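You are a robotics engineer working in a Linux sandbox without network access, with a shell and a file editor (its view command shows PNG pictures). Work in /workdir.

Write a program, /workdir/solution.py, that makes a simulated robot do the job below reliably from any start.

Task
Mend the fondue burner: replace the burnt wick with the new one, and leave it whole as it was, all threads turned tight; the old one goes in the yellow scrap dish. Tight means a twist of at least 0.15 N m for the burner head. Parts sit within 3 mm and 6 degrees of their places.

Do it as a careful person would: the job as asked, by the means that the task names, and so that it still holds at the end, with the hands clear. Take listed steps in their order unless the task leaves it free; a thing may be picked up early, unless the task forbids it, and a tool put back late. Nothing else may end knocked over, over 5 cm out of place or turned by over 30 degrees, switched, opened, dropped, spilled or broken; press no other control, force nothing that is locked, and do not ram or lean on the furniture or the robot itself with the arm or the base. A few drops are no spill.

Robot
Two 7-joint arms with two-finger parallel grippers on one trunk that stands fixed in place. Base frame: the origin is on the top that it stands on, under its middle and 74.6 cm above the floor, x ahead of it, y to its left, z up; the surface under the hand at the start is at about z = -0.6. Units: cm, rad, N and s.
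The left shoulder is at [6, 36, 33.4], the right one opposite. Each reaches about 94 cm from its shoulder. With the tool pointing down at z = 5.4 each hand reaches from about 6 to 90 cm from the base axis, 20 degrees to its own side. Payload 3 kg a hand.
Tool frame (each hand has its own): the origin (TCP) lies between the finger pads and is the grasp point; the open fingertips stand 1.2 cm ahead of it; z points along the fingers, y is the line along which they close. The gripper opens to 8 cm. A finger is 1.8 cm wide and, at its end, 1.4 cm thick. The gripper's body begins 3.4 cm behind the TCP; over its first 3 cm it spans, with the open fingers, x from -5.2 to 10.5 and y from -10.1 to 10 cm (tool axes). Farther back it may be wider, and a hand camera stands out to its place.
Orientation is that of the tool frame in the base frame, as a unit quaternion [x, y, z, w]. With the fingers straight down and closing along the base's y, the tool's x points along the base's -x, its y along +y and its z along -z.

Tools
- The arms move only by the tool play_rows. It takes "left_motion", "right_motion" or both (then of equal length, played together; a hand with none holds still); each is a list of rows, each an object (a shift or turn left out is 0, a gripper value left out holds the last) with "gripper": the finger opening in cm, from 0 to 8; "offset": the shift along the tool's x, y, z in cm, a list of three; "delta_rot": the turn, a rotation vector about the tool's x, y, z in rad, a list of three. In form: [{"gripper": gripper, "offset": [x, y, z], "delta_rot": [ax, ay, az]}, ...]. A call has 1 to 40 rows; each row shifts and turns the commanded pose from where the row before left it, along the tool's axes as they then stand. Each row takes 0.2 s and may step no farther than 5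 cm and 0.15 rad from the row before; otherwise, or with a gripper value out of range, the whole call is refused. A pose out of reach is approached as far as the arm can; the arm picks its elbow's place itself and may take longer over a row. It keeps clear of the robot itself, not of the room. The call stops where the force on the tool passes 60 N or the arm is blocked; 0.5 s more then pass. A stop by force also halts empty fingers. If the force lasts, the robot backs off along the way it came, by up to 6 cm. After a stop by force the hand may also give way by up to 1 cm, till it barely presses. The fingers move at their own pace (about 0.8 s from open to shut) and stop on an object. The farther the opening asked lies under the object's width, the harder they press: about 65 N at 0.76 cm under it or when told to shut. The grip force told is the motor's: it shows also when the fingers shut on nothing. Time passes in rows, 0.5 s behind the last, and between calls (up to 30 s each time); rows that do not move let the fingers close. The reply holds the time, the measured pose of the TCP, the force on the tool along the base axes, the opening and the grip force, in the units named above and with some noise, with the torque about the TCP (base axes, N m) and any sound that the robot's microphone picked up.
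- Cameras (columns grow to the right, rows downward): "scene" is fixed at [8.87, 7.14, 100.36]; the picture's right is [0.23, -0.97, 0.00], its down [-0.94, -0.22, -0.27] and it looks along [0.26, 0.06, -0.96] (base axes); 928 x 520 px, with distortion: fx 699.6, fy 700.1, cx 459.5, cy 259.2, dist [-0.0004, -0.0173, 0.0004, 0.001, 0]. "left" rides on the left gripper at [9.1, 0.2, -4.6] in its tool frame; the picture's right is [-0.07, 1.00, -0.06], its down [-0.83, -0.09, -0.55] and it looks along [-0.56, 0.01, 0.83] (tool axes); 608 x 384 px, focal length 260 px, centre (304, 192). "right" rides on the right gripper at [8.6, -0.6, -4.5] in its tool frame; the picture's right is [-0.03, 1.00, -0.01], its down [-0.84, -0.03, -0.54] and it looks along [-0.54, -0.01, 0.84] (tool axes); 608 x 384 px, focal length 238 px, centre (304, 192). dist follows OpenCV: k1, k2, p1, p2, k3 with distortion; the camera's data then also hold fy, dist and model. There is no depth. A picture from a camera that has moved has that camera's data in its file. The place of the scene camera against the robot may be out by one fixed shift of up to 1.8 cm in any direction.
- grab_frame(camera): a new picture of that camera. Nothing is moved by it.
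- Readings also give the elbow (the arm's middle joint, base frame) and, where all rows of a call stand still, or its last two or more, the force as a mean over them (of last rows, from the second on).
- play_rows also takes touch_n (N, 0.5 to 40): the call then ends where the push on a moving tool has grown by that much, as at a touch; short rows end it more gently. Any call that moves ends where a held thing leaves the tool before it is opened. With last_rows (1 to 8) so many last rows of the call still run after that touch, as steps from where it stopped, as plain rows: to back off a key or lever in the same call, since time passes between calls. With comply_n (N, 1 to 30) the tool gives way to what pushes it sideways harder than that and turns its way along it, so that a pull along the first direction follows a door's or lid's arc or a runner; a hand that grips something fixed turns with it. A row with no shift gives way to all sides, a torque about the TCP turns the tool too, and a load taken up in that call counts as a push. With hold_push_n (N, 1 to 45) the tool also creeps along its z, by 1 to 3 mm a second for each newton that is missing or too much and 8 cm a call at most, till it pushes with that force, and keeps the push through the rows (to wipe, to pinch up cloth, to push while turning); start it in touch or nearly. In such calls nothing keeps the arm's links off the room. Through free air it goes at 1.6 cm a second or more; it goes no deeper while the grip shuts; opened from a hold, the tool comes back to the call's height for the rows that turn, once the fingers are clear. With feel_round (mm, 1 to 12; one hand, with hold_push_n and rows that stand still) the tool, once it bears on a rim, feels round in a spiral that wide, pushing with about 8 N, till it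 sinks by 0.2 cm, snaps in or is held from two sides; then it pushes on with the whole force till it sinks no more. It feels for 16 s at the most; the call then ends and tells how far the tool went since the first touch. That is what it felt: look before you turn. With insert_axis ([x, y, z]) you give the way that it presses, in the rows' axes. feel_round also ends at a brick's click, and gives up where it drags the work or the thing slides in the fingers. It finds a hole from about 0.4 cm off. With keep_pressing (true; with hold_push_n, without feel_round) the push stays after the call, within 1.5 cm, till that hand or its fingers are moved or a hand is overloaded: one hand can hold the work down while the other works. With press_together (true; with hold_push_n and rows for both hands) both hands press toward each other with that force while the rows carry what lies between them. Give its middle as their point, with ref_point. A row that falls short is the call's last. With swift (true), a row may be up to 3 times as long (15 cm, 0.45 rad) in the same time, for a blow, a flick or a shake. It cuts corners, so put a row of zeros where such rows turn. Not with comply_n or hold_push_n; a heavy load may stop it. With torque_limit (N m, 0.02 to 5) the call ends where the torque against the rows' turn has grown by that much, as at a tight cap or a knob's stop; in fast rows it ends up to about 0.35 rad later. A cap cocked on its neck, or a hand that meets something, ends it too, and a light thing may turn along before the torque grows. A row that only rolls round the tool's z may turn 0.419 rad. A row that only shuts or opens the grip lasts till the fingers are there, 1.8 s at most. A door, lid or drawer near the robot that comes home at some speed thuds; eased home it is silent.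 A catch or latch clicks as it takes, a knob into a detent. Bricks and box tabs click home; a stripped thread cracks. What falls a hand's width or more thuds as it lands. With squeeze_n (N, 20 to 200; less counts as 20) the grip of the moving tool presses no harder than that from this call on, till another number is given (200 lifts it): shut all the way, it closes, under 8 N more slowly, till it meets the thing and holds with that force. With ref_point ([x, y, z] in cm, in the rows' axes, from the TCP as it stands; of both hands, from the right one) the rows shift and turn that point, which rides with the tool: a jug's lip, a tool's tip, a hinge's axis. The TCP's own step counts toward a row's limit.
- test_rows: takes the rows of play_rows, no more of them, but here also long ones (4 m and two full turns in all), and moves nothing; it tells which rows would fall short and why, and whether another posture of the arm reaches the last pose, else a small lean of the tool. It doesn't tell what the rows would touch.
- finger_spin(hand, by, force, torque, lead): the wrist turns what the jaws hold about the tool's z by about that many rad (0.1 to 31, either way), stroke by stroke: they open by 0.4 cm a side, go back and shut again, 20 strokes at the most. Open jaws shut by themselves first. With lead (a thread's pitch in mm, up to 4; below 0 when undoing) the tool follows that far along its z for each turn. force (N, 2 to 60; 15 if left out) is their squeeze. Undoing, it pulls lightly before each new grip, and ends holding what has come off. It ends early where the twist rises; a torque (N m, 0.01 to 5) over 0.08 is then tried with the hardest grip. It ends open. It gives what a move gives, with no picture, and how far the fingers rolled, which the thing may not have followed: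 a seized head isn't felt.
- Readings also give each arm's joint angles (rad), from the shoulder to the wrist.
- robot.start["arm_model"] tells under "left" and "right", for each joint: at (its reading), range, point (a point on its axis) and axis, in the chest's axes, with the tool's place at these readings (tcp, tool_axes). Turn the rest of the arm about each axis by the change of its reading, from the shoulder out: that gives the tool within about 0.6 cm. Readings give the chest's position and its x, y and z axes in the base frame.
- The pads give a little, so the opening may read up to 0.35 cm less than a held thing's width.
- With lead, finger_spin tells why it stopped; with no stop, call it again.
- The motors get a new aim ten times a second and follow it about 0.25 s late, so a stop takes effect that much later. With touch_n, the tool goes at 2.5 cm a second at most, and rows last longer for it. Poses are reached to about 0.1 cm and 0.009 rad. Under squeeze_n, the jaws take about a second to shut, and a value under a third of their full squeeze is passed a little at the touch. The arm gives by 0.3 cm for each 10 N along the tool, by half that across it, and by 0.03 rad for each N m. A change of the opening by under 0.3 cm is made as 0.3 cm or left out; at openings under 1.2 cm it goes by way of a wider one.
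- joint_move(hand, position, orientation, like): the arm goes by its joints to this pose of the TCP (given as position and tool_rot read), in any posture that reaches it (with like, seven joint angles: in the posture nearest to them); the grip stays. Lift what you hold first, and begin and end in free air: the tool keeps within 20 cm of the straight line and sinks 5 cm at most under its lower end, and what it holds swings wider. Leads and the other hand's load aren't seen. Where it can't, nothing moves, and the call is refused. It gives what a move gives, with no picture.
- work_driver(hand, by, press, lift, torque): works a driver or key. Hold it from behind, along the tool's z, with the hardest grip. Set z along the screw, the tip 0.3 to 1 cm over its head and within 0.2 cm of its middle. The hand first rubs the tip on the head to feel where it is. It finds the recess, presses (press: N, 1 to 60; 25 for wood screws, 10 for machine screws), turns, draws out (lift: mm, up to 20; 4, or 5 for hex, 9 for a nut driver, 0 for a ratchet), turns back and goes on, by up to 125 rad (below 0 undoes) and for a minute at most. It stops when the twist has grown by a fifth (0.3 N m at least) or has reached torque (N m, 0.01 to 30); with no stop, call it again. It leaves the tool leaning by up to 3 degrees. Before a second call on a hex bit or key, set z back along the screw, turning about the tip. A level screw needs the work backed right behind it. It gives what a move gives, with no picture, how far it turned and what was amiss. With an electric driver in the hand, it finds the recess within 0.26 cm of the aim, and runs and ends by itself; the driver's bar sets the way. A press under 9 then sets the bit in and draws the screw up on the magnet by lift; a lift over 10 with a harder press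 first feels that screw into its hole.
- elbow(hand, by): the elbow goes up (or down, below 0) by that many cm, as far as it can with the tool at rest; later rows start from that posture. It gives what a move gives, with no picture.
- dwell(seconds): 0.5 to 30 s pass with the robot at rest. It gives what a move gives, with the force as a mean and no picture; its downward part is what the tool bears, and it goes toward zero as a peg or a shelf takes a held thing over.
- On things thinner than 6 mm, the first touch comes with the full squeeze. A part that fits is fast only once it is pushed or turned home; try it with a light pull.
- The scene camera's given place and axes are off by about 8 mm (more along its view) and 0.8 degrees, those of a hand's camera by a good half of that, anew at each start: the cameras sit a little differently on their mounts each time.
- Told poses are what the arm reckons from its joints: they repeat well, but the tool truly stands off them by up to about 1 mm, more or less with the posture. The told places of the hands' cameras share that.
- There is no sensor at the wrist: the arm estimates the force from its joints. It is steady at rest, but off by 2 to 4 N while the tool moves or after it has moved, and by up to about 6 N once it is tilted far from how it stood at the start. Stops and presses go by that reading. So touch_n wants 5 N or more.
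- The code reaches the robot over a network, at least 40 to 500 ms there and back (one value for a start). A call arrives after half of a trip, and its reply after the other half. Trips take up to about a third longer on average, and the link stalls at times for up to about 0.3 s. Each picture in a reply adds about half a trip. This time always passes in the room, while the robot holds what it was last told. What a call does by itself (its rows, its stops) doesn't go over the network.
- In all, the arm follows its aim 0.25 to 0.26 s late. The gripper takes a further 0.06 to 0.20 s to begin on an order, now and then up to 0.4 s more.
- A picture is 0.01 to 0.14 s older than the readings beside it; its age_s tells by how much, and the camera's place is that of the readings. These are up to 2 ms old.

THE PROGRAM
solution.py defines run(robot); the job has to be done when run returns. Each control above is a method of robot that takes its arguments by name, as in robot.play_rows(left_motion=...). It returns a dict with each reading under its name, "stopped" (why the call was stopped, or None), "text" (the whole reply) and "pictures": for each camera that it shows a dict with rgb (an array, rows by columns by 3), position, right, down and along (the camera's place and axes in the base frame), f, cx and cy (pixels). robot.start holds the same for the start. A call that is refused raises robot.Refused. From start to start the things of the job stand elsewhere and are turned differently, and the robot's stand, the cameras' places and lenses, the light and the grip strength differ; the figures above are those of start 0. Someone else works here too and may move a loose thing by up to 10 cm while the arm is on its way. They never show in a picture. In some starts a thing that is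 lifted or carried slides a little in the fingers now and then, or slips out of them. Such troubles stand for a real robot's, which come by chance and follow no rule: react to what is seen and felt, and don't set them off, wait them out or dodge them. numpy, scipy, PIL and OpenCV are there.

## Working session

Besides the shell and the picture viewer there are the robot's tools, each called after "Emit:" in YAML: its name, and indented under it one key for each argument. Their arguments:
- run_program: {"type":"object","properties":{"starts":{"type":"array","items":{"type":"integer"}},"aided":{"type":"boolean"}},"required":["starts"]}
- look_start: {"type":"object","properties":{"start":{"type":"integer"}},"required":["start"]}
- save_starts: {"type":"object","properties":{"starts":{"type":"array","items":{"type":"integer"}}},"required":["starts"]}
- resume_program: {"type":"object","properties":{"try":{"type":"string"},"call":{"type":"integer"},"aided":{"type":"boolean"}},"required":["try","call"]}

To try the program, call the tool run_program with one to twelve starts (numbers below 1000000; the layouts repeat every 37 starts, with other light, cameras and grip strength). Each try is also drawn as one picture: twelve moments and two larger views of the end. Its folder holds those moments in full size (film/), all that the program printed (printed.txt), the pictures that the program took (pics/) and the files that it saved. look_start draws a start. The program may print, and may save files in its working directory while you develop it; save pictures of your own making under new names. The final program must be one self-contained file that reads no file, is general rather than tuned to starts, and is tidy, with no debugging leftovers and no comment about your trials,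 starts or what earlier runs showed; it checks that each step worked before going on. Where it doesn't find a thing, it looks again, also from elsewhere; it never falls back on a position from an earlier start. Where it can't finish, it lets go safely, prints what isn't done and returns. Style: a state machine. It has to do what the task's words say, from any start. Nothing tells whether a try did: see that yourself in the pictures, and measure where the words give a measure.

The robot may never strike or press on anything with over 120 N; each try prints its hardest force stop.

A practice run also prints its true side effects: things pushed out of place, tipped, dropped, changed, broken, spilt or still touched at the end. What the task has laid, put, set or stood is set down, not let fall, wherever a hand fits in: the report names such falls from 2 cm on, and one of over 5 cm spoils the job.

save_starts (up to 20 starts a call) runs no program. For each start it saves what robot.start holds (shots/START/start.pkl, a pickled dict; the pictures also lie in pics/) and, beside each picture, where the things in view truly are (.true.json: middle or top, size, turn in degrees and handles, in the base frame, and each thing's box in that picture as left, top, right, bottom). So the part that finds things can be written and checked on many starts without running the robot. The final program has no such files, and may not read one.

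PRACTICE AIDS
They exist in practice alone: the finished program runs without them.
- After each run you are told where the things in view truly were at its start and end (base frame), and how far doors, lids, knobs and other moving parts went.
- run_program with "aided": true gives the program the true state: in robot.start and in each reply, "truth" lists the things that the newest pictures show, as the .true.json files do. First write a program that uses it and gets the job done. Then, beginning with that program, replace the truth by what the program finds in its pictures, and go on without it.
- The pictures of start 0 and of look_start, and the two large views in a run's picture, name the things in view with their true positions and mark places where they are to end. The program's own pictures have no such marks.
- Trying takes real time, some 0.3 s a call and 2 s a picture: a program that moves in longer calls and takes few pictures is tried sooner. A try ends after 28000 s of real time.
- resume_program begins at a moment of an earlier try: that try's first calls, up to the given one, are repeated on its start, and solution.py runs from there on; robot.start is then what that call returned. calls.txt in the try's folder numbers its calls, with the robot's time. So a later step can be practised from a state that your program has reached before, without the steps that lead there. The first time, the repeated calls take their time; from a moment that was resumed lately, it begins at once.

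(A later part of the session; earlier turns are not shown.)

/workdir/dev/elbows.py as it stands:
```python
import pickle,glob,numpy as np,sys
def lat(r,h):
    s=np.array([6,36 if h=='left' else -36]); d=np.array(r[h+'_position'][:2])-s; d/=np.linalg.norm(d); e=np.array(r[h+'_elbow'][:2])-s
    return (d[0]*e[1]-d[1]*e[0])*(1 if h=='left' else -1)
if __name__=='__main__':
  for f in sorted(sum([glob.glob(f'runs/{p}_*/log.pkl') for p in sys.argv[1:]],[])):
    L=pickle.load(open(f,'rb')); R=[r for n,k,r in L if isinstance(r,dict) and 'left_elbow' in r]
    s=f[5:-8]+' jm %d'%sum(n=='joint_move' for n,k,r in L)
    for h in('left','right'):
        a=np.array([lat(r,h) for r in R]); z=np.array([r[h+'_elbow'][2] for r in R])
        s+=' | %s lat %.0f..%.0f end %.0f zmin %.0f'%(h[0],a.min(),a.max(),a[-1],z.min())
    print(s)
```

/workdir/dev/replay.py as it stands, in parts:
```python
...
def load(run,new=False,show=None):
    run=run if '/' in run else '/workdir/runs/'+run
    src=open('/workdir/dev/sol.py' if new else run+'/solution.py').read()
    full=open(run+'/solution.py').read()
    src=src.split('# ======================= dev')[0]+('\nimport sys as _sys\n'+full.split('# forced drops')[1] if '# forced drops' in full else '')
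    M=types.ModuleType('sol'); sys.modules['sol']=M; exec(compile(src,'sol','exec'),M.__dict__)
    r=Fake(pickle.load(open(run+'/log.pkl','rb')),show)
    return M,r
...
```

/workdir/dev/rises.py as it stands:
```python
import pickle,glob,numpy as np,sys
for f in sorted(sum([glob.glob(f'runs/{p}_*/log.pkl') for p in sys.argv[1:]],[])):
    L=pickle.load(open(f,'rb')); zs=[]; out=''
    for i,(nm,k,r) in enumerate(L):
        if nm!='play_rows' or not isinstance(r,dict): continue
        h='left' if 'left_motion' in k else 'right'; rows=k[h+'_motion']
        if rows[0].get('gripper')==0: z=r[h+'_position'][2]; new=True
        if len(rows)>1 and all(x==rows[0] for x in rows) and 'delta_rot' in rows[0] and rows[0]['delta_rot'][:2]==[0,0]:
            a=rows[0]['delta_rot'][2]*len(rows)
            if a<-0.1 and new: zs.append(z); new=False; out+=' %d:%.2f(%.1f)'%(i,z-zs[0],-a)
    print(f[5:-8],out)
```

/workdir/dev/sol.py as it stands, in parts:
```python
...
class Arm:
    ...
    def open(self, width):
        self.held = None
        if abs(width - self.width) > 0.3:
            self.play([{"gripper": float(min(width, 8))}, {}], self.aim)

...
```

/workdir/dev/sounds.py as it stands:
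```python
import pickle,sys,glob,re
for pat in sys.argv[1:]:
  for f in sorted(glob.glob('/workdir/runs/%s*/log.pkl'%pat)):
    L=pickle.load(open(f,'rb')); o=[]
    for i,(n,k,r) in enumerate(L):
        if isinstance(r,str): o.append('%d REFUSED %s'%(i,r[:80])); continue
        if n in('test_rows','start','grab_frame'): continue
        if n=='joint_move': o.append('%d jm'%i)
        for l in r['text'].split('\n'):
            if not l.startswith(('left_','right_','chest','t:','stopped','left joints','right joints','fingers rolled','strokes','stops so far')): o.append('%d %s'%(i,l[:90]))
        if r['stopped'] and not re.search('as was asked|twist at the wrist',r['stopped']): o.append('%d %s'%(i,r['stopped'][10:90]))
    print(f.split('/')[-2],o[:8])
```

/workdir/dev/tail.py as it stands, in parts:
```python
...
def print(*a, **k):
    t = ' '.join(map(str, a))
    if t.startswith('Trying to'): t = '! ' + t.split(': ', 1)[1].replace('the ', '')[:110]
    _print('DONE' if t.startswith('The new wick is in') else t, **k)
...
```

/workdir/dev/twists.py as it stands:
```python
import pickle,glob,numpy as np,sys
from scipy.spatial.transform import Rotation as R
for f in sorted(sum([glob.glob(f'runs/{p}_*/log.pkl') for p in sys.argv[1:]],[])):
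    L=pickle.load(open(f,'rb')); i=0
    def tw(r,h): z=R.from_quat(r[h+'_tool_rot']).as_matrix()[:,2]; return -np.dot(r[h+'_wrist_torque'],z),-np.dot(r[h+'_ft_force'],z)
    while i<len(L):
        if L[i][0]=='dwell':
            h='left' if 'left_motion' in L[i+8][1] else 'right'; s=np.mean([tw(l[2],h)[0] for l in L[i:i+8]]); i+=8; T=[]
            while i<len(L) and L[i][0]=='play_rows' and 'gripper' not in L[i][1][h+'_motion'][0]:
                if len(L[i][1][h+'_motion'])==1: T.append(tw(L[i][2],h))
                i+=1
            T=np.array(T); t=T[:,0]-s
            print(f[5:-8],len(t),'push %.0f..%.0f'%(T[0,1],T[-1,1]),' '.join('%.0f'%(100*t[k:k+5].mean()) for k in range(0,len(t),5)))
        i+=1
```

Emit:
run_program:
  starts: [148,149,150,151,152,153,154,155,156,157,158,159]

```text
start 148: the program ran to its end; ended at 915 s after 514 calls; force stops 0; side effects: none; picture: runs/055_start148/film.png
truly, at the start (base frame, cm): new wick middle [28.9, 20.5, 2.0], turned 20.0 degrees; snuffer middle [35.2, 0.4, 7.4], turned -93.0 degrees; pot support middle [36.3, 0.3, 9.6], turned -93.0 degrees; burner head middle [35.2, 0.4, 4.9], turned -93.0 degrees; yellow scrap dish top [40.8, 22.6, 1.0], turned -110.0 degrees; fondue burner leaflet middle [63.1, 10.9, 12.7], turned -96.0 degrees; scrap dish middle [40.8, 22.6, 1.6], turned 70.0 degrees; burner stand middle [35.2, 0.4, 5.3], turned -93.0 degrees; green work board middle [35.2, 0.4, 0.0], turned -93.0 degrees
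truly, at the end (base frame, cm): snuffer middle [35.3, 0.3, 7.4], turned -57.0 degrees; pot support middle [36.4, 0.2, 9.6], turned -96.0 degrees; burner head middle [35.3, 0.3, 4.9], turned 48.0 degrees; burnt wick middle [40.9, 22.6, 2.4], turned -30.0 degrees; yellow scrap dish top [40.8, 22.6, 1.0], turned -110.0 degrees
loosen 30 20 9 -3 4
! new wick does not sit right.
tight 45 -0.07 31 36 43 52 61 64
turned -0.06
DONE
calls 515 cpu 94

start 149: the program ran to its end; ended at 1045 s after 484 calls; force stops 0; side effects: none; picture: runs/055_start149/film.png
truly, at the start (base frame, cm): new wick middle [25.1, 23.3, 1.6], turned 99.0 degrees; snuffer middle [25.9, 2.6, 7.2], turned -125.0 degrees; pot support middle [26.8, 1.9, 9.6], turned -125.0 degrees; burner head middle [25.9, 2.6, 4.7], turned -125.0 degrees; yellow scrap dish top [42.1, 19.4, 0.5], turned -140.0 degrees; fondue burner leaflet middle [56.0, -4.0, 12.3], turned -125.0 degrees; scrap dish middle [42.1, 19.4, 1.2], turned 40.0 degrees
truly, at the end (base frame, cm): snuffer middle [25.9, 2.7, 7.2], turned -127.0 degrees; pot support middle [26.8, 2.1, 9.6], turned -126.0 degrees; burner head middle [25.8, 2.7, 4.7], turned -137.0 degrees; burnt wick middle [42.1, 19.6, 2.0], turned -70.0 degrees; yellow scrap dish top [42.1, 19.3, 0.5], turned -140.0 degrees
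loosen 29 25 15 5 17
tight 42 -0.07 34 41 44 55 62 65
turned -0.0
DONE
calls 485 cpu 75

start 150: the program ran to its end; ended at 959 s after 462 calls; force stops 0; side effects: none; picture: runs/055_start150/film.png
truly, at the start (base frame, cm): new wick middle [20.9, 17.7, 1.0], turned -131.0 degrees; snuffer middle [34.7, -2.8, 7.4], turned -96.0 degrees; pot support middle [35.8, -2.9, 9.6], turned -96.0 degrees; burner head middle [34.7, -2.8, 5.0], turned -96.0 degrees; yellow scrap dish top [38.0, 21.0, 1.1], turned -100.0 degrees; fondue burner leaflet middle [65.6, 17.6, 12.9], turned -97.0 degrees; scrap dish middle [38.0, 21.0, 1.8], turned 80.0 degrees; burner stand middle [34.7, -2.8, 5.4], turned -96.0 degrees; green work board middle [34.7, -2.8, 0.2], turned -96.0 degrees
truly, at the end (base frame, cm): snuffer middle [34.7, -2.7, 7.4], turned -68.0 degrees; pot support middle [35.8, -3.0, 9.6], turned -99.0 degrees; burner head middle [34.7, -2.8, 5.0], turned -126.0 degrees; burnt wick middle [38.1, 20.9, 2.5], turned -90.0 degrees; yellow scrap dish top [38.0, 21.0, 1.1], turned -100.0 degrees
loosen 30 13 13 1 -0
! burner head is no longer where it was.
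tight 24 -0.11 0 26 31 31 52 66
turned -0.04
DONE
calls 463 cpu 85

start 151: the program ran to its end; ended at 839 s after 478 calls; force stops 0; side effects: none; picture: runs/055_start151/film.png
truly, at the start (base frame, cm): new wick middle [27.7, 25.7, 1.7], turned 9.0 degrees; snuffer middle [33.6, 0.8, 6.9], turned -103.0 degrees; pot support middle [34.6, 0.5, 9.1], turned -103.0 degrees; burner head middle [33.6, 0.8, 4.5], turned -103.0 degrees; yellow scrap dish top [39.4, 24.3, 0.7], turned -91.0 degrees; fondue burner leaflet middle [63.8, 7.4, 12.4], turned -99.0 degrees; scrap dish middle [39.4, 24.3, 1.3], turned 89.0 degrees; burner stand middle [33.6, 0.8, 4.9], turned -103.0 degrees; green work board middle [33.6, 0.8, -0.3], turned -103.0 degrees
truly, at the end (base frame, cm): snuffer middle [33.7, 0.8, 6.9], turned -69.0 degrees; pot support middle [34.8, 0.4, 9.1], turned -109.0 degrees; burner head middle [33.8, 0.8, 4.5], turned 88.0 degrees; burnt wick middle [39.5, 24.2, 2.1], turned -91.0 degrees; yellow scrap dish top [39.4, 24.3, 0.7], turned -91.0 degrees
loosen 48 40 31 30 17
tight 25 -0.02 31 30 38 38 49 66
turned -0.09
DONE
calls 479 cpu 84

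start 152: the program ran to its end; ended at 1036 s after 496 calls; force stops 0; side effects: none; picture: runs/055_start152/film.png
truly, at the start (base frame, cm): new wick middle [11.6, 18.1, 0.6], turned -28.0 degrees; snuffer middle [29.1, 1.8, 7.3], turned -89.0 degrees; pot support middle [30.2, 1.9, 9.7], turned -89.0 degrees; burner head middle [29.1, 1.8, 4.8], turned -89.0 degrees; yellow scrap dish top [30.2, 26.7, 0.7], turned 6.0 degrees; fondue burner leaflet middle [58.3, 10.9, 12.4], turned -89.0 degrees; scrap dish middle [30.2, 26.7, 1.4], turned -174.0 degrees
truly, at the end (base frame, cm): snuffer middle [29.5, 2.0, 7.3], turned -80.0 degrees; pot support middle [30.6, 2.0, 9.7], turned -90.0 degrees; burner head middle [29.5, 2.0, 4.8], turned 24.0 degrees; burnt wick middle [30.3, 26.6, 2.2], turned -70.0 degrees; yellow scrap dish top [30.2, 26.7, 0.7], turned 6.0 degrees
loosen 48 36 55 46 32 6 4
tight 31 -0.08 39 34 49 54 59 64
turned -0.03
DONE
calls 497 cpu 75

start 153: the program ran to its end; ended at 985 s after 527 calls; force stops 0; side effects: none; picture: runs/055_start153/film.png
truly, at the start (base frame, cm): new wick middle [27.8, 16.7, 1.9], turned 157.0 degrees; snuffer middle [33.6, -1.8, 7.3], turned -101.0 degrees; pot support middle [34.7, -2.0, 9.6], turned -101.0 degrees; burner head middle [33.6, -1.8, 4.8], turned -101.0 degrees; yellow scrap dish top [41.2, 20.1, 0.8], turned -119.0 degrees; fondue burner leaflet middle [63.6, 9.5, 12.6], turned -107.0 degrees; scrap dish middle [41.2, 20.1, 1.5], turned 61.0 degrees; burner stand middle [33.6, -1.8, 5.3], turned -101.0 degrees; green work board middle [33.6, -1.8, -0.1], turned -101.0 degrees
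truly, at the end (base frame, cm): snuffer middle [33.6, -1.7, 7.3], turned -116.0 degrees; pot support middle [34.7, -2.1, 9.6], turned -103.0 degrees; burner head middle [33.6, -1.8, 4.8], turned 54.0 degrees; burnt wick middle [41.2, 20.3, 2.3], turned -50.0 degrees; yellow scrap dish top [41.3, 20.1, 0.8], turned -119.0 degrees
! snuffer does not come free.
loosen 31 17 20 3 4
tight 60 -0.09 37 41 47 54 61 67
turned -0.04
DONE
calls 528 cpu 79

start 154: the program ran to its end; ended at 934 s after 498 calls; force stops 0; side effects: none; picture: runs/055_start154/film.png
truly, at the start (base frame, cm): new wick middle [23.6, 22.8, 2.0], turned -147.0 degrees; snuffer middle [29.4, -1.8, 7.2], turned -96.0 degrees; pot support middle [30.5, -1.9, 9.4], turned -96.0 degrees; burner head middle [29.4, -1.8, 4.8], turned -96.0 degrees; yellow scrap dish top [33.7, 21.0, 0.9], turned -98.0 degrees; fondue burner leaflet middle [56.7, -0.5, 12.7], turned -99.0 degrees; scrap dish middle [33.7, 21.0, 1.6], turned 82.0 degrees
truly, at the end (base frame, cm): snuffer middle [29.4, -1.8, 7.2], turned -76.0 degrees; pot support middle [30.5, -2.0, 9.4], turned -96.0 degrees; burner head middle [29.4, -1.8, 4.8], turned 1.0 degrees; burnt wick middle [33.8, 21.0, 2.3], turned -91.0 degrees; yellow scrap dish top [33.7, 20.9, 0.9], turned -98.0 degrees
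loosen 30 21 10 4 6
! new wick is no longer where it was.
tight 22 0.02 10 8 3 -2 46 66
turned -0.02
DONE
calls 499 cpu 96

start 155: the program ran to its end; ended at 842 s after 481 calls; force stops 0; side effects: none; picture: runs/055_start155/film.png
truly, at the start (base frame, cm): new wick middle [18.1, 15.9, 2.0], turned -154.0 degrees; snuffer middle [29.6, -3.1, 7.4], turned -95.0 degrees; pot support middle [30.7, -3.2, 9.7], turned -95.0 degrees; burner head middle [29.6, -3.1, 4.9], turned -95.0 degrees; yellow scrap dish top [29.8, 16.4, 1.0], turned -65.0 degrees; fondue burner leaflet middle [58.0, 1.0, 12.7], turned -97.0 degrees; scrap dish middle [29.8, 16.4, 1.7], turned 115.0 degrees; burner stand middle [29.6, -3.1, 5.4], turned -95.0 degrees; green work board middle [29.6, -3.1, 0.0], turned -95.0 degrees
truly, at the end (base frame, cm): snuffer middle [29.8, -2.8, 7.4], turned -97.0 degrees; pot support middle [30.9, -3.0, 9.7], turned -97.0 degrees; burner head middle [29.8, -2.9, 4.9], turned 100.0 degrees; burnt wick middle [29.8, 16.2, 2.4], turned -90.0 degrees; yellow scrap dish top [29.8, 16.4, 1.0], turned -65.0 degrees
loosen 27 34 17 6 4
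tight 27 0.0 11 20 18 32 57 81
turned -0.04
DONE
calls 482 cpu 80

start 156: the program ran to its end; ended at 1330 s after 671 calls; force stops 0; side effects: none; picture: runs/055_start156/film.png
truly, at the start (base frame, cm): new wick middle [24.0, 27.4, 2.0], turned 141.0 degrees; snuffer middle [34.7, 5.1, 7.4], turned -83.0 degrees; pot support middle [35.9, 5.2, 9.7], turned -83.0 degrees; burner head middle [34.7, 5.1, 5.0], turned -83.0 degrees; yellow scrap dish top [32.5, 30.5, 1.0], turned -65.0 degrees; fondue burner leaflet middle [60.5, 28.5, 12.7], turned -86.0 degrees; scrap dish middle [32.5, 30.5, 1.7], turned 115.0 degrees; burner stand middle [34.7, 5.1, 5.4], turned -83.0 degrees; green work board middle [34.7, 5.1, 0.0], turned -83.0 degrees
truly, at the end (base frame, cm): snuffer middle [34.7, 5.0, 7.4], turned -72.0 degrees; pot support middle [35.8, 5.3, 9.7], turned -83.0 degrees; burner head middle [34.7, 5.1, 5.0], turned 63.0 degrees; burnt wick middle [32.5, 30.3, 2.4], turned -151.0 degrees; yellow scrap dish top [32.5, 30.5, 1.0], turned -65.0 degrees
loosen 32 26 10 4 5
! burnt wick slipped out of fingers.
tight 24 -0.08 28 39 53 56 53 69
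! pot support can't be taken upright.
turned -0.0
DONE
calls 672 cpu 102

start 157: the program ran to its end; ended at 987 s after 549 calls; force stops 0; side effects: none; picture: runs/055_start157/film.png
truly, at the start (base frame, cm): new wick middle [19.8, 18.4, 2.4], turned -174.0 degrees; snuffer middle [28.2, 0.6, 7.9], turned -91.0 degrees; pot support middle [29.3, 0.6, 10.3], turned -91.0 degrees; burner head middle [28.2, 0.6, 5.4], turned -91.0 degrees; yellow scrap dish top [29.7, 24.3, 1.3], turned -85.0 degrees; fondue burner leaflet middle [55.6, 12.3, 13.1], turned -92.0 degrees; scrap dish middle [29.7, 24.3, 2.0], turned 95.0 degrees
truly, at the end (base frame, cm): snuffer middle [28.2, 0.9, 7.9], turned -112.0 degrees; pot support middle [29.3, 0.9, 10.3], turned -91.0 degrees; burner head middle [28.2, 0.9, 5.4], turned 94.0 degrees; burnt wick middle [29.7, 24.3, 2.8], turned -91.0 degrees; yellow scrap dish top [29.7, 24.3, 1.3], turned -85.0 degrees
loosen 43 41 24 16 10
! burner head slipped out of fingers.
tight 35 -0.1 31 40 44 44 54 64
turned -0.46
DONE
calls 550 cpu 100

start 158: the program ran to its end; ended at 1063 s after 575 calls; force stops 0; side effects: none; picture: runs/055_start158/film.png
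truly, at the start (base frame, cm): new wick middle [16.6, 25.3, 2.5], turned 141.0 degrees; snuffer middle [23.1, 5.6, 7.8], turned -98.0 degrees; pot support middle [24.2, 5.5, 10.0], turned -98.0 degrees; burner head middle [23.1, 5.6, 5.4], turned -98.0 degrees; yellow scrap dish top [30.1, 29.1, 1.5], turned -96.0 degrees; fondue burner leaflet middle [52.9, 15.6, 13.2], turned -101.0 degrees; scrap dish middle [30.1, 29.1, 2.1], turned 84.0 degrees
truly, at the end (base frame, cm): snuffer middle [23.0, 5.5, 7.8], turned -109.0 degrees; pot support middle [24.1, 5.4, 10.0], turned -99.0 degrees; burner head middle [23.0, 5.5, 5.4], turned -151.0 degrees; burnt wick middle [30.1, 29.2, 2.9], turned -90.0 degrees; yellow scrap dish top [30.1, 29.1, 1.5], turned -96.0 degrees
loosen 31 13 9 28 21
tight 104 0.05 18 22 26 31 38 36
turned -0.01
DONE
calls 576 cpu 93

start 159: the program ran to its end; ended at 930 s after 528 calls; force stops 0; side effects: none; picture: runs/055_start159/film.png
truly, at the start (base frame, cm): new wick middle [23.8, 21.2, 1.8], turned 144.0 degrees; snuffer middle [32.4, 3.5, 7.0], turned -95.0 degrees; pot support middle [33.5, 3.4, 9.2], turned -95.0 degrees; burner head middle [32.4, 3.5, 4.7], turned -95.0 degrees; yellow scrap dish top [36.6, 29.5, 0.8], turned 59.0 degrees; fondue burner leaflet middle [62.2, 20.8, 12.6], turned -94.0 degrees; scrap dish middle [36.6, 29.5, 1.5], turned -121.0 degrees; burner stand middle [32.4, 3.5, 5.1], turned -95.0 degrees; green work board middle [32.4, 3.5, -0.1], turned -95.0 degrees
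truly, at the end (base frame, cm): snuffer middle [32.3, 3.3, 7.0], turned -135.0 degrees; pot support middle [33.4, 3.2, 9.2], turned -96.0 degrees; burner head middle [32.3, 3.3, 4.7], turned 21.0 degrees; burnt wick middle [36.7, 29.5, 2.2], turned -110.0 degrees; yellow scrap dish top [36.6, 29.5, 0.8], turned 59.0 degrees
loosen 27 29 21 18 13
loosen 44 23 13 7 15
! new wick is no longer where it was.
tight 78 -0.07 33 35 40 41 40 45
turned -0.01
DONE
calls 529 cpu 93
```

```bash
cd /workdir; python dev/sounds.py 055; python dev/elbows.py 055; python dev/twists.py 055 | grep -E "158|159"; python dev/rises.py 055 | cut -c1-150; python dev/replay.py 055_start156 -m 480,672 2>&1 | cut -c1-170 | tail -70
```

```text
055_start148 ['449 jm']
055_start149 ['270 jm', '473 jm']
055_start150 ['4 jm']
055_start151 []
055_start152 ['365 jm']
055_start153 []
055_start154 []
055_start155 []
055_start156 ['275  row 10 (right hand): the held thing left the tool; the commanded pose is now th', '652 jm']
055_start157 ['343  row 6 (left hand): the held thing left the tool; the commanded pose is now the ']
055_start158 []
055_start159 ['456 jm']
055_start148 jm 1 | l lat -3..9 end 2 zmin 48 | r lat -2..15 end -0 zmin 53
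055_start149 jm 2 | l lat -22..17 end 9 zmin 52 | r lat -4..11 end 10 zmin 52
055_start150 jm 1 | l lat -6..8 end 0 zmin 44 | r lat -3..11 end 7 zmin 51
055_start151 jm 0 | l lat -6..11 end 0 zmin 49 | r lat -4..8 end 6 zmin 48
055_start152 jm 1 | l lat -7..17 end 4 zmin 49 | r lat -10..11 end -1 zmin 48
055_start153 jm 0 | l lat -11..10 end -4 zmin 46 | r lat -5..8 end 4 zmin 55
055_start154 jm 0 | l lat -13..10 end -2 zmin 46 | r lat -7..8 end 4 zmin 48
055_start155 jm 0 | l lat -7..8 end 1 zmin 46 | r lat -6..9 end 5 zmin 55
055_start156 jm 1 | l lat -14..24 end 7 zmin 41 | r lat -3..9 end 5 zmin 46
055_start157 jm 0 | l lat -20..8 end -5 zmin 46 | r lat -6..8 end 4 zmin 51
055_start158 jm 0 | l lat -15..12 end -1 zmin 54 | r lat -5..17 end 8 zmin 45
055_start159 jm 1 | l lat -8..8 end 2 zmin 50 | r lat -8..16 end -1 zmin 45
055_start148  125:0.00(0.1) 160:0.03(2.4) 172:0.14(2.4) 183:0.26(2.4) 195:0.35(2.4) 207:0.45(2.4) 217:0.47(0.8)
055_start149  127:0.00(0.1) 158:0.01(2.4) 169:0.17(2.4) 180:0.24(2.4) 192:0.35(2.4) 203:0.46(2.4) 214:0.51(0.8)
055_start150  127:0.00(0.1) 160:0.02(2.4) 172:0.12(2.4) 185:0.25(2.4) 196:0.36(2.4) 208:0.37(0.8)
055_start151  127:0.00(0.1) 164:0.01(2.4) 177:0.11(2.4) 189:0.20(2.4) 200:0.33(2.4) 212:0.43(2.4) 225:0.41(0.8)
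055_start152  132:0.00(0.1) 169:0.06(2.4) 181:0.18(2.4) 192:0.30(2.4) 203:0.39(2.4) 214:0.52(2.4) 225:0.56(0.8)
055_start153  151:0.00(0.1) 185:0.05(2.4) 196:0.16(2.4) 207:0.23(2.4) 218:0.35(2.4) 229:0.45(2.4) 241:0.47(0.8)
055_start154  138:0.00(0.1) 172:0.03(2.4) 184:0.13(2.4) 195:0.22(2.4) 207:0.35(2.4) 218:0.46(2.4) 228:0.49(0.8)
055_start155  130:0.00(0.1) 162:0.05(2.4) 174:0.12(2.4) 186:0.26(2.4) 198:0.38(2.4) 209:0.47(2.4) 221:0.47(0.8)
055_start156  124:0.00(0.1) 159:0.01(2.4) 172:0.12(2.4) 184:0.26(2.4) 195:0.37(2.4) 206:0.44(2.4) 216:0.51(2.4) 227:0.53(0.8)
055_start157  130:0.00(0.1) 163:0.01(2.4) 174:0.17(2.4) 186:0.26(2.4) 197:0.37(2.4) 208:0.47(2.4) 219:0.45(0.8)
055_start158  133:0.00(0.1) 168:0.04(2.4) 181:0.12(2.4) 192:0.25(2.4) 202:0.33(2.4) 213:0.38(0.8)
055_start159  127:0.00(0.1) 160:0.04(2.4) 180:0.09(0.1) 195:0.15(2.4) 206:0.28(2.4) 217:0.33(0.8)
   >>> 129 loosen 32 26 10 4 5
   >>> 275 Trying to put the burnt wick in the scrap dish: the burnt wick slipped out of the fingers.
   >>> 433 tight 24 -0.08 28 39 53 56 53 69
   482 hold pot support edge 0.96 was ? now ?
   491 match pot support 1 merit 1.36 edge 0.97 like [0.77] ?
   491 match burner stand 1 merit 0.00 edge 0.00 like [0.] ?
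   495 match pot support 2 merit 1.34 edge 0.95 like [0.77 0.76] ?
   504 hold pot support edge 0.96 was ? now ?
   513 match pot support 1 merit 1.33 edge 0.97 like [0.72] ?
   513 match burner stand 1 merit 0.00 edge 0.00 like [0.] ?
   517 match pot support 2 merit 1.32 edge 0.95 like [0.71 0.75] ?
   526 hold pot support edge 0.97 was ? now ?
   535 match pot support 1 merit 1.33 edge 0.96 like [0.74] ?
   535 match burner stand 1 merit 0.00 edge 0.00 like [0.] ?
   539 match pot support 2 merit 1.32 edge 0.94 like [0.74 0.76] ?
   548 hold pot support edge 0.96 was ? now ?
   >>> 554 Trying to put the pot support back: the pot support can't be taken upright.
   558 match pot support 1 merit 1.33 edge 0.96 like [0.71] ?
   558 match burner stand 1 merit 0.00 edge 0.00 like [0.] ?
   562 match pot support 2 merit 1.36 edge 0.94 like [0.72 0.82] ?
   572 hold pot support edge 0.97 was ? now ?
   581 match pot support 1 merit 1.34 edge 0.97 like [0.73] ?
   581 match burner stand 1 merit 0.00 edge 0.00 like [0.] ?
   585 match pot support 2 merit 1.31 edge 0.95 like [0.73 0.7 ] ?
   594 hold pot support edge 0.98 was ? now ?
   603 match pot support 1 merit 1.34 edge 0.98 like [0.72] ?
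   603 match burner stand 1 merit 0.00 edge 0.00 like [0.] ?
   607 match pot support 2 merit 1.31 edge 0.96 like [0.71 0.69] ?
   616 hold pot support edge 0.99 was ? now ?
   625 match pot support 1 merit 1.33 edge 0.97 like [0.73] ?
   625 match burner stand 1 merit 0.00 edge 0.00 like [0.] ?
   629 match pot support 2 merit 1.31 edge 0.94 like [0.72 0.73] ?
   638 hold pot support edge 0.95 was ? now ?
   638 match burner stand 1 merit 1.36 edge 0.92 like [0.88] ?
   641 hold pot support edge 0.95 was ? now ?
   641 match burner stand 1 merit 1.34 edge 0.93 like [0.83] ?
   650 match burner stand 2 merit 1.29 edge 0.89 like [0.81 0.79] ?
   650 match pot support 2 merit 1.28 edge 0.92 like [0.72 0.73] ?
   659 match burner stand 1 merit 1.41 edge 0.94 like [0.94] ?
   >>> 659 turned -0.0
   667 match burnt wick 1 merit 1.36 edge 1.00 like [0.73] ?
   667 match scrap dish 1 merit 1.14 edge 0.79 like [0.73] ?
   667 match scrap dish 1 merit 1.15 edge 0.87 like [0.75] ?
   667 match scrap dish 1 merit 1.17 edge 0.79 like [0.72] ?
   667 match scrap dish 1 merit 1.08 edge 0.80 like [0.54] ?
   667 match scrap dish 1 merit 1.12 edge 0.82 like [0.52] ?
   667 match scrap dish 1 merit 1.14 edge 0.79 like [0.65] ?
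   667 match scrap dish 1 merit 0.00 edge 0.38 like [0.55] ?
   667 match scrap dish 1 merit 0.00 edge 0.29 like [0.46] ?
   667 match scrap dish 1 merit 0.00 edge 0.24 like [0.41] ?
   >>> 671 The new wick is in, the burner is whole with its head tight, and the burnt wick is in the dish.Traceback (most recent call last):
  File "/workdir/dev/twists.py", line 12, in <module>
    T=np.array(T); t=T[:,0]-s
                     ~^^^^^
IndexError: too many indices for array: array is 1-dimensional, but 2 were indexed
```

View /workdir/runs/055_start156/film.png

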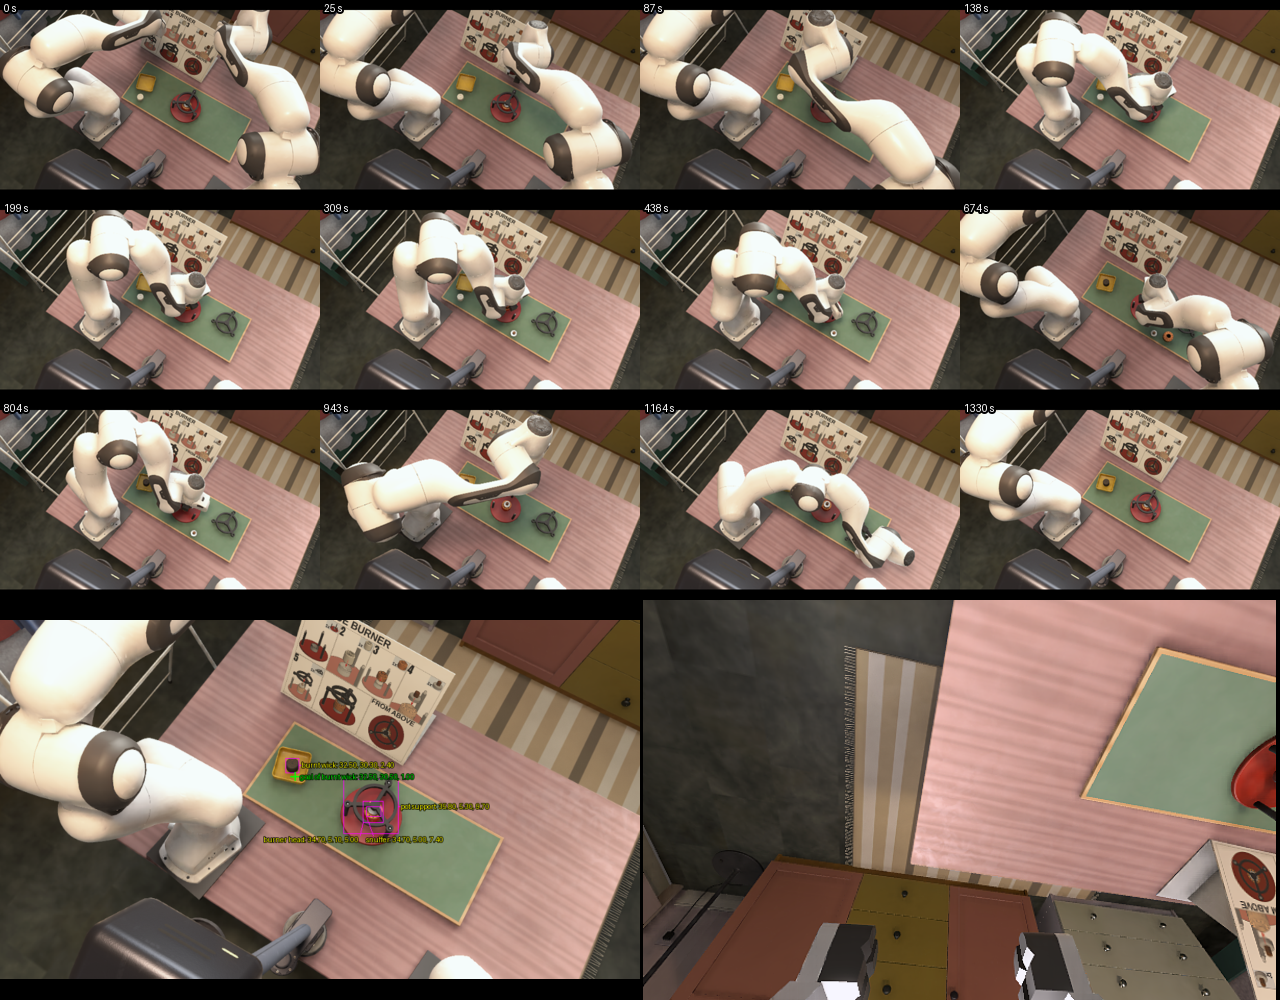

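```bash
cd /workdir && python dev/replay.py 055_start156 -c 462,512 2>&1 | cut -c1-210; python - <<'EOF'
import pickle,sys,numpy as np
from scipy.spatial.transform import Rotation as R
sys.path.insert(0,'/workdir/dev')
from elbows import lat
L=pickle.load(open('/workdir/runs/055_start156/log.pkl','rb'))
for i,(n,k,r) in enumerate(L):
    if isinstance(r,dict) and n=='play_rows' and i>380 and 'left_motion' in k and k['left_motion'][0].get('gripper')==0:
        M=R.from_quat(r['left_tool_rot']).as_matrix()
        print(i,r['left_position'],r['left_joint angles'],round(lat(r,'left')),'z',M[:,2].round(2),'x',M[:,0].round(2))
EOF
```

```text
   >>> 129 loosen 32 26 10 4 5
   >>> 275 Trying to put the burnt wick in the scrap dish: the burnt wick slipped out of the fingers.
   >>> 433 tight 24 -0.08 28 39 53 56 53 69
462 t930 l move<check_seat<fit<fit_snuffer [34.78, 4.97, 19.72] F [0.2, 0.6, 1.1] Tz 0.1 w 2.34 j3,7 1.011 -1.405  
463 grab left look<look<check_seat<fit<fit_snuffer
464 t933 l move<fly_to<withdraw<withdraw [34.73, 5.15, 44.02] F [-0.6, 0.3, -0.2] Tz 0.1 w 2.34 j3,7 0.693 -1.494  
465 t937 l move<fly_to<withdraw<withdraw [38.25, 55.96, 43.88] F [0.3, -1.1, 0.8] Tz 0.0 w 2.34 j3,7 0.194 -0.915  
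466 t938 l move<fly_to<use<use_arm_for [38.28, 55.93, 43.89] F [0.3, -1.1, 0.8] Tz 0.0 w 2.34 j3,7 0.195 -0.915  
467 t943 l move<fly_to<use<use_arm_for [34.73, 5.05, 44.01] F [0.4, 2.3, 1.6] Tz 0.09 w 2.34 j3,7 0.74 -1.176  
469 t947 l move<travel<look_at<look_for [41.42, -16.66, 15.92] F [0.6, 1.1, 1.4] Tz 0.26 w 2.34 j3,7 0.888 -0.356  
470 grab left look<look<look_at<look_for<find<grasp
472 t952 l move<travel<hover_over<grasp [40.21, -18.95, 5.98] F [0.3, 0.7, 1.9] Tz 0.1 w 2.34 j3,7 0.78 -0.581  
473 grab left look<look<grasp<pick_up<pick_up_upright<fit
475 t955 l move<travel<hover_over<grasp [39.05, -20.95, 5.66] F [0.1, 1.2, 1.2] Tz 0.3 w 2.34 j3,7 0.559 -0.496  
476 t958 l feel_to<close_on<grasp<pick_up [39.88, -19.55, 3.31] F [-1.1, 1.2, 2.7] Tz 0.17 w 2.34 j3,7 0.541 -0.483  
477 t961 l feel_to<close_on<grasp<pick_up [40.13, -19.0, 2.44] F [-0.7, 1.5, 3.1] Tz 0.24 w 2.34 j3,7 0.564 -0.469  
478 t962 l shut<close_on<grasp<pick_up<pick_up_up [40.12, -19.0, 2.32] F [-0.3, 0.9, 2.9] Tz 0.27 w 0.94 j3,7 0.564 -0.469  
479 t968 l lift<pick_up<pick_up_upright<fit [40.12, -18.97, 5.53] F [-0.6, 0.9, 1.0] Tz 0.1 w 0.94 j3,7 0.579 -0.485  
481 t970 l move<travel<set_down<put_aside [40.0, -18.94, 5.83] F [-0.7, 0.8, 0.2] Tz 0.19 w 0.94 j3,7 0.583 -0.485  
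482 grab left look<look<set_down<put_aside<pick_up_upright<fit
484 t973 l move<travel<set_down<put_aside [40.01, -18.94, 5.84] F [-0.7, 0.7, 0.3] Tz 0.19 w 0.94 j3,7 0.583 -0.485  
485 t975 l feel_to<set_down<put_aside<pick_up_upr [40.06, -19.01, 3.53] F [-0.8, 0.6, 0.8] Tz 0.38 w 0.94 j3,7 0.564 -0.483  
486 t979 l feel_to<set_down<put_aside<pick_up_upr [40.05, -18.99, 2.34] F [-0.6, 0.8, 2.6] Tz 0.22 w 0.94 j3,7 0.553 -0.476 row 16 (left hand): TOUCH 
487 t980 l open<let_go<set_down<put_aside<pick_up [40.05, -18.99, 2.33] F [-0.7, 1.0, 2.7] Tz 0.24 w 1.91 j3,7 0.553 -0.476  
488 t982 l move<let_go<set_down<put_aside [38.9, -20.93, 5.65] F [-0.1, 1.7, 1.2] Tz 0.16 w 1.91 j3,7 0.569 -0.497  
490 t986 l move<travel<look_at<look_for [41.46, -16.47, 15.98] F [1.1, 1.0, 1.6] Tz 0.16 w 1.91 j3,7 0.843 -0.391  
491 grab left look<look<look_at<look_for<find<grasp
493 t988 l open<hover_over<grasp<pick_up<pick_up_ [41.46, -16.47, 15.98] F [1.0, 1.0, 1.7] Tz 0.15 w 2.63 j3,7 0.843 -0.391  
494 t992 l move<travel<hover_over<grasp [40.11, -18.83, 5.96] F [-0.5, -0.6, 2.4] Tz 0.28 w 2.63 j3,7 0.74 -0.606  
495 grab left look<look<grasp<pick_up<pick_up_upright<fit
497 t995 l move<travel<hover_over<grasp [38.96, -20.87, 5.61] F [-0.3, 0.8, 2.2] Tz 0.19 w 2.63 j3,7 0.522 -0.501  
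498 t998 l feel_to<close_on<grasp<pick_up [39.8, -19.5, 3.31] F [-0.1, -1.3, 3.9] Tz 0.36 w 2.63 j3,7 0.504 -0.497  
499 t1001 l feel_to<close_on<grasp<pick_up [40.08, -18.89, 2.36] F [-1.2, -0.7, 2.9] Tz 0.13 w 2.63 j3,7 0.497 -0.49  
500 t1002 l shut<close_on<grasp<pick_up<pick_up_up [40.07, -18.89, 2.37] F [-1.4, -1.0, 2.8] Tz 0.09 w 0.94 j3,7 0.497 -0.49  
501 t1008 l lift<pick_up<pick_up_upright<fit [40.09, -18.93, 5.55] F [-1.0, 0.9, 1.0] Tz 0.3 w 0.94 j3,7 0.543 -0.499  
503 t1010 l move<travel<set_down<put_aside [40.03, -18.87, 5.91] F [-0.8, 1.0, -0.2] Tz 0.35 w 0.94 j3,7 0.545 -0.504  
504 grab left look<look<set_down<put_aside<pick_up_upright<fit
506 t1013 l move<travel<set_down<put_aside [40.03, -18.87, 5.91] F [-0.9, 0.9, -0.2] Tz 0.35 w 0.94 j3,7 0.545 -0.504  
507 t1015 l feel_to<set_down<put_aside<pick_up_upr [39.99, -18.89, 3.54] F [-1.0, 0.5, 0.4] Tz 0.36 w 0.94 j3,7 0.527 -0.492  
508 t1019 l feel_to<set_down<put_aside<pick_up_upr [40.01, -18.86, 2.38] F [-0.1, 0.7, 1.6] Tz 0.32 w 0.94 j3,7 0.517 -0.487 row 16 (left hand): TOUCH 
509 t1020 l open<let_go<set_down<put_aside<pick_up [40.01, -18.86, 2.37] F [0.2, 0.8, 1.2] Tz 0.3 w 1.91 j3,7 0.517 -0.487  
510 t1022 l move<let_go<set_down<put_aside [38.92, -20.78, 5.71] F [-2.4, 1.6, -0.3] Tz 0.21 w 1.91 j3,7 0.534 -0.508  
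512 t1026 l move<travel<look_at<look_for [41.39, -16.55, 15.96] F [-1.2, 3.3, -0.3] Tz 0.18 w 1.91 j3,7 0.796 -0.405  
log ends
398 [34.67, 4.95, 7.43] [0.026, 0.291, 0.691, 2.615, -0.567, 0.349, -0.738] 7 z [ 0.  0. -1.] x [0.39 0.92 0.  ]
447 [25.96, -6.42, 3.24] [0.449, 0.518, 0.562, 2.412, -0.782, 0.387, 0.127] 10 z [-0.  0. -1.] x [-0.01  1.    0.  ]
478 [40.12, -19.0, 2.32] [0.738, 1.058, 0.564, 1.377, -0.979, 1.408, -0.469] 4 z [ 0.28  0.49 -0.83] x [0.41 0.72 0.56]
500 [40.07, -18.89, 2.37] [0.78, 1.033, 0.497, 1.382, -0.92, 1.382, -0.49] 3 z [ 0.28  0.49 -0.82] x [0.41 0.72 0.57]
522 [40.04, -18.89, 2.34] [0.78, 1.03, 0.499, 1.391, -0.929, 1.377, -0.487] 3 z [ 0.29  0.49 -0.82] x [0.41 0.71 0.57]
544 [40.05, -18.87, 2.35] [0.787, 1.03, 0.489, 1.386, -0.916, 1.375, -0.494] 3 z [ 0.28  0.49 -0.82] x [0.41 0.71 0.57]
567 [40.02, -14.5, 2.36] [0.248, 0.873, 0.606, 1.944, -2.241, 0.218, -1.447] 15 z [ 0.28 -0.49 -0.83] x [ 0.41 -0.71  0.56]
590 [33.03, -20.18, 2.31] [0.787, 1.112, 0.623, 1.292, -0.803, 1.545, -0.157] 6 z [ 0.09  0.56 -0.83] x [0.14 0.81 0.56]
612 [32.91, -20.13, 2.43] [0.796, 1.098, 0.606, 1.307, -0.794, 1.531, -0.161] 6 z [ 0.1   0.55 -0.83] x [0.14 0.81 0.56]
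634 [33.08, -20.12, 2.0] [0.435, 0.925, 0.719, 1.833, -0.888, 0.744, -0.089] 14 z [-0.  0. -1.] x [ 0.17  0.98 -0.  ]
```

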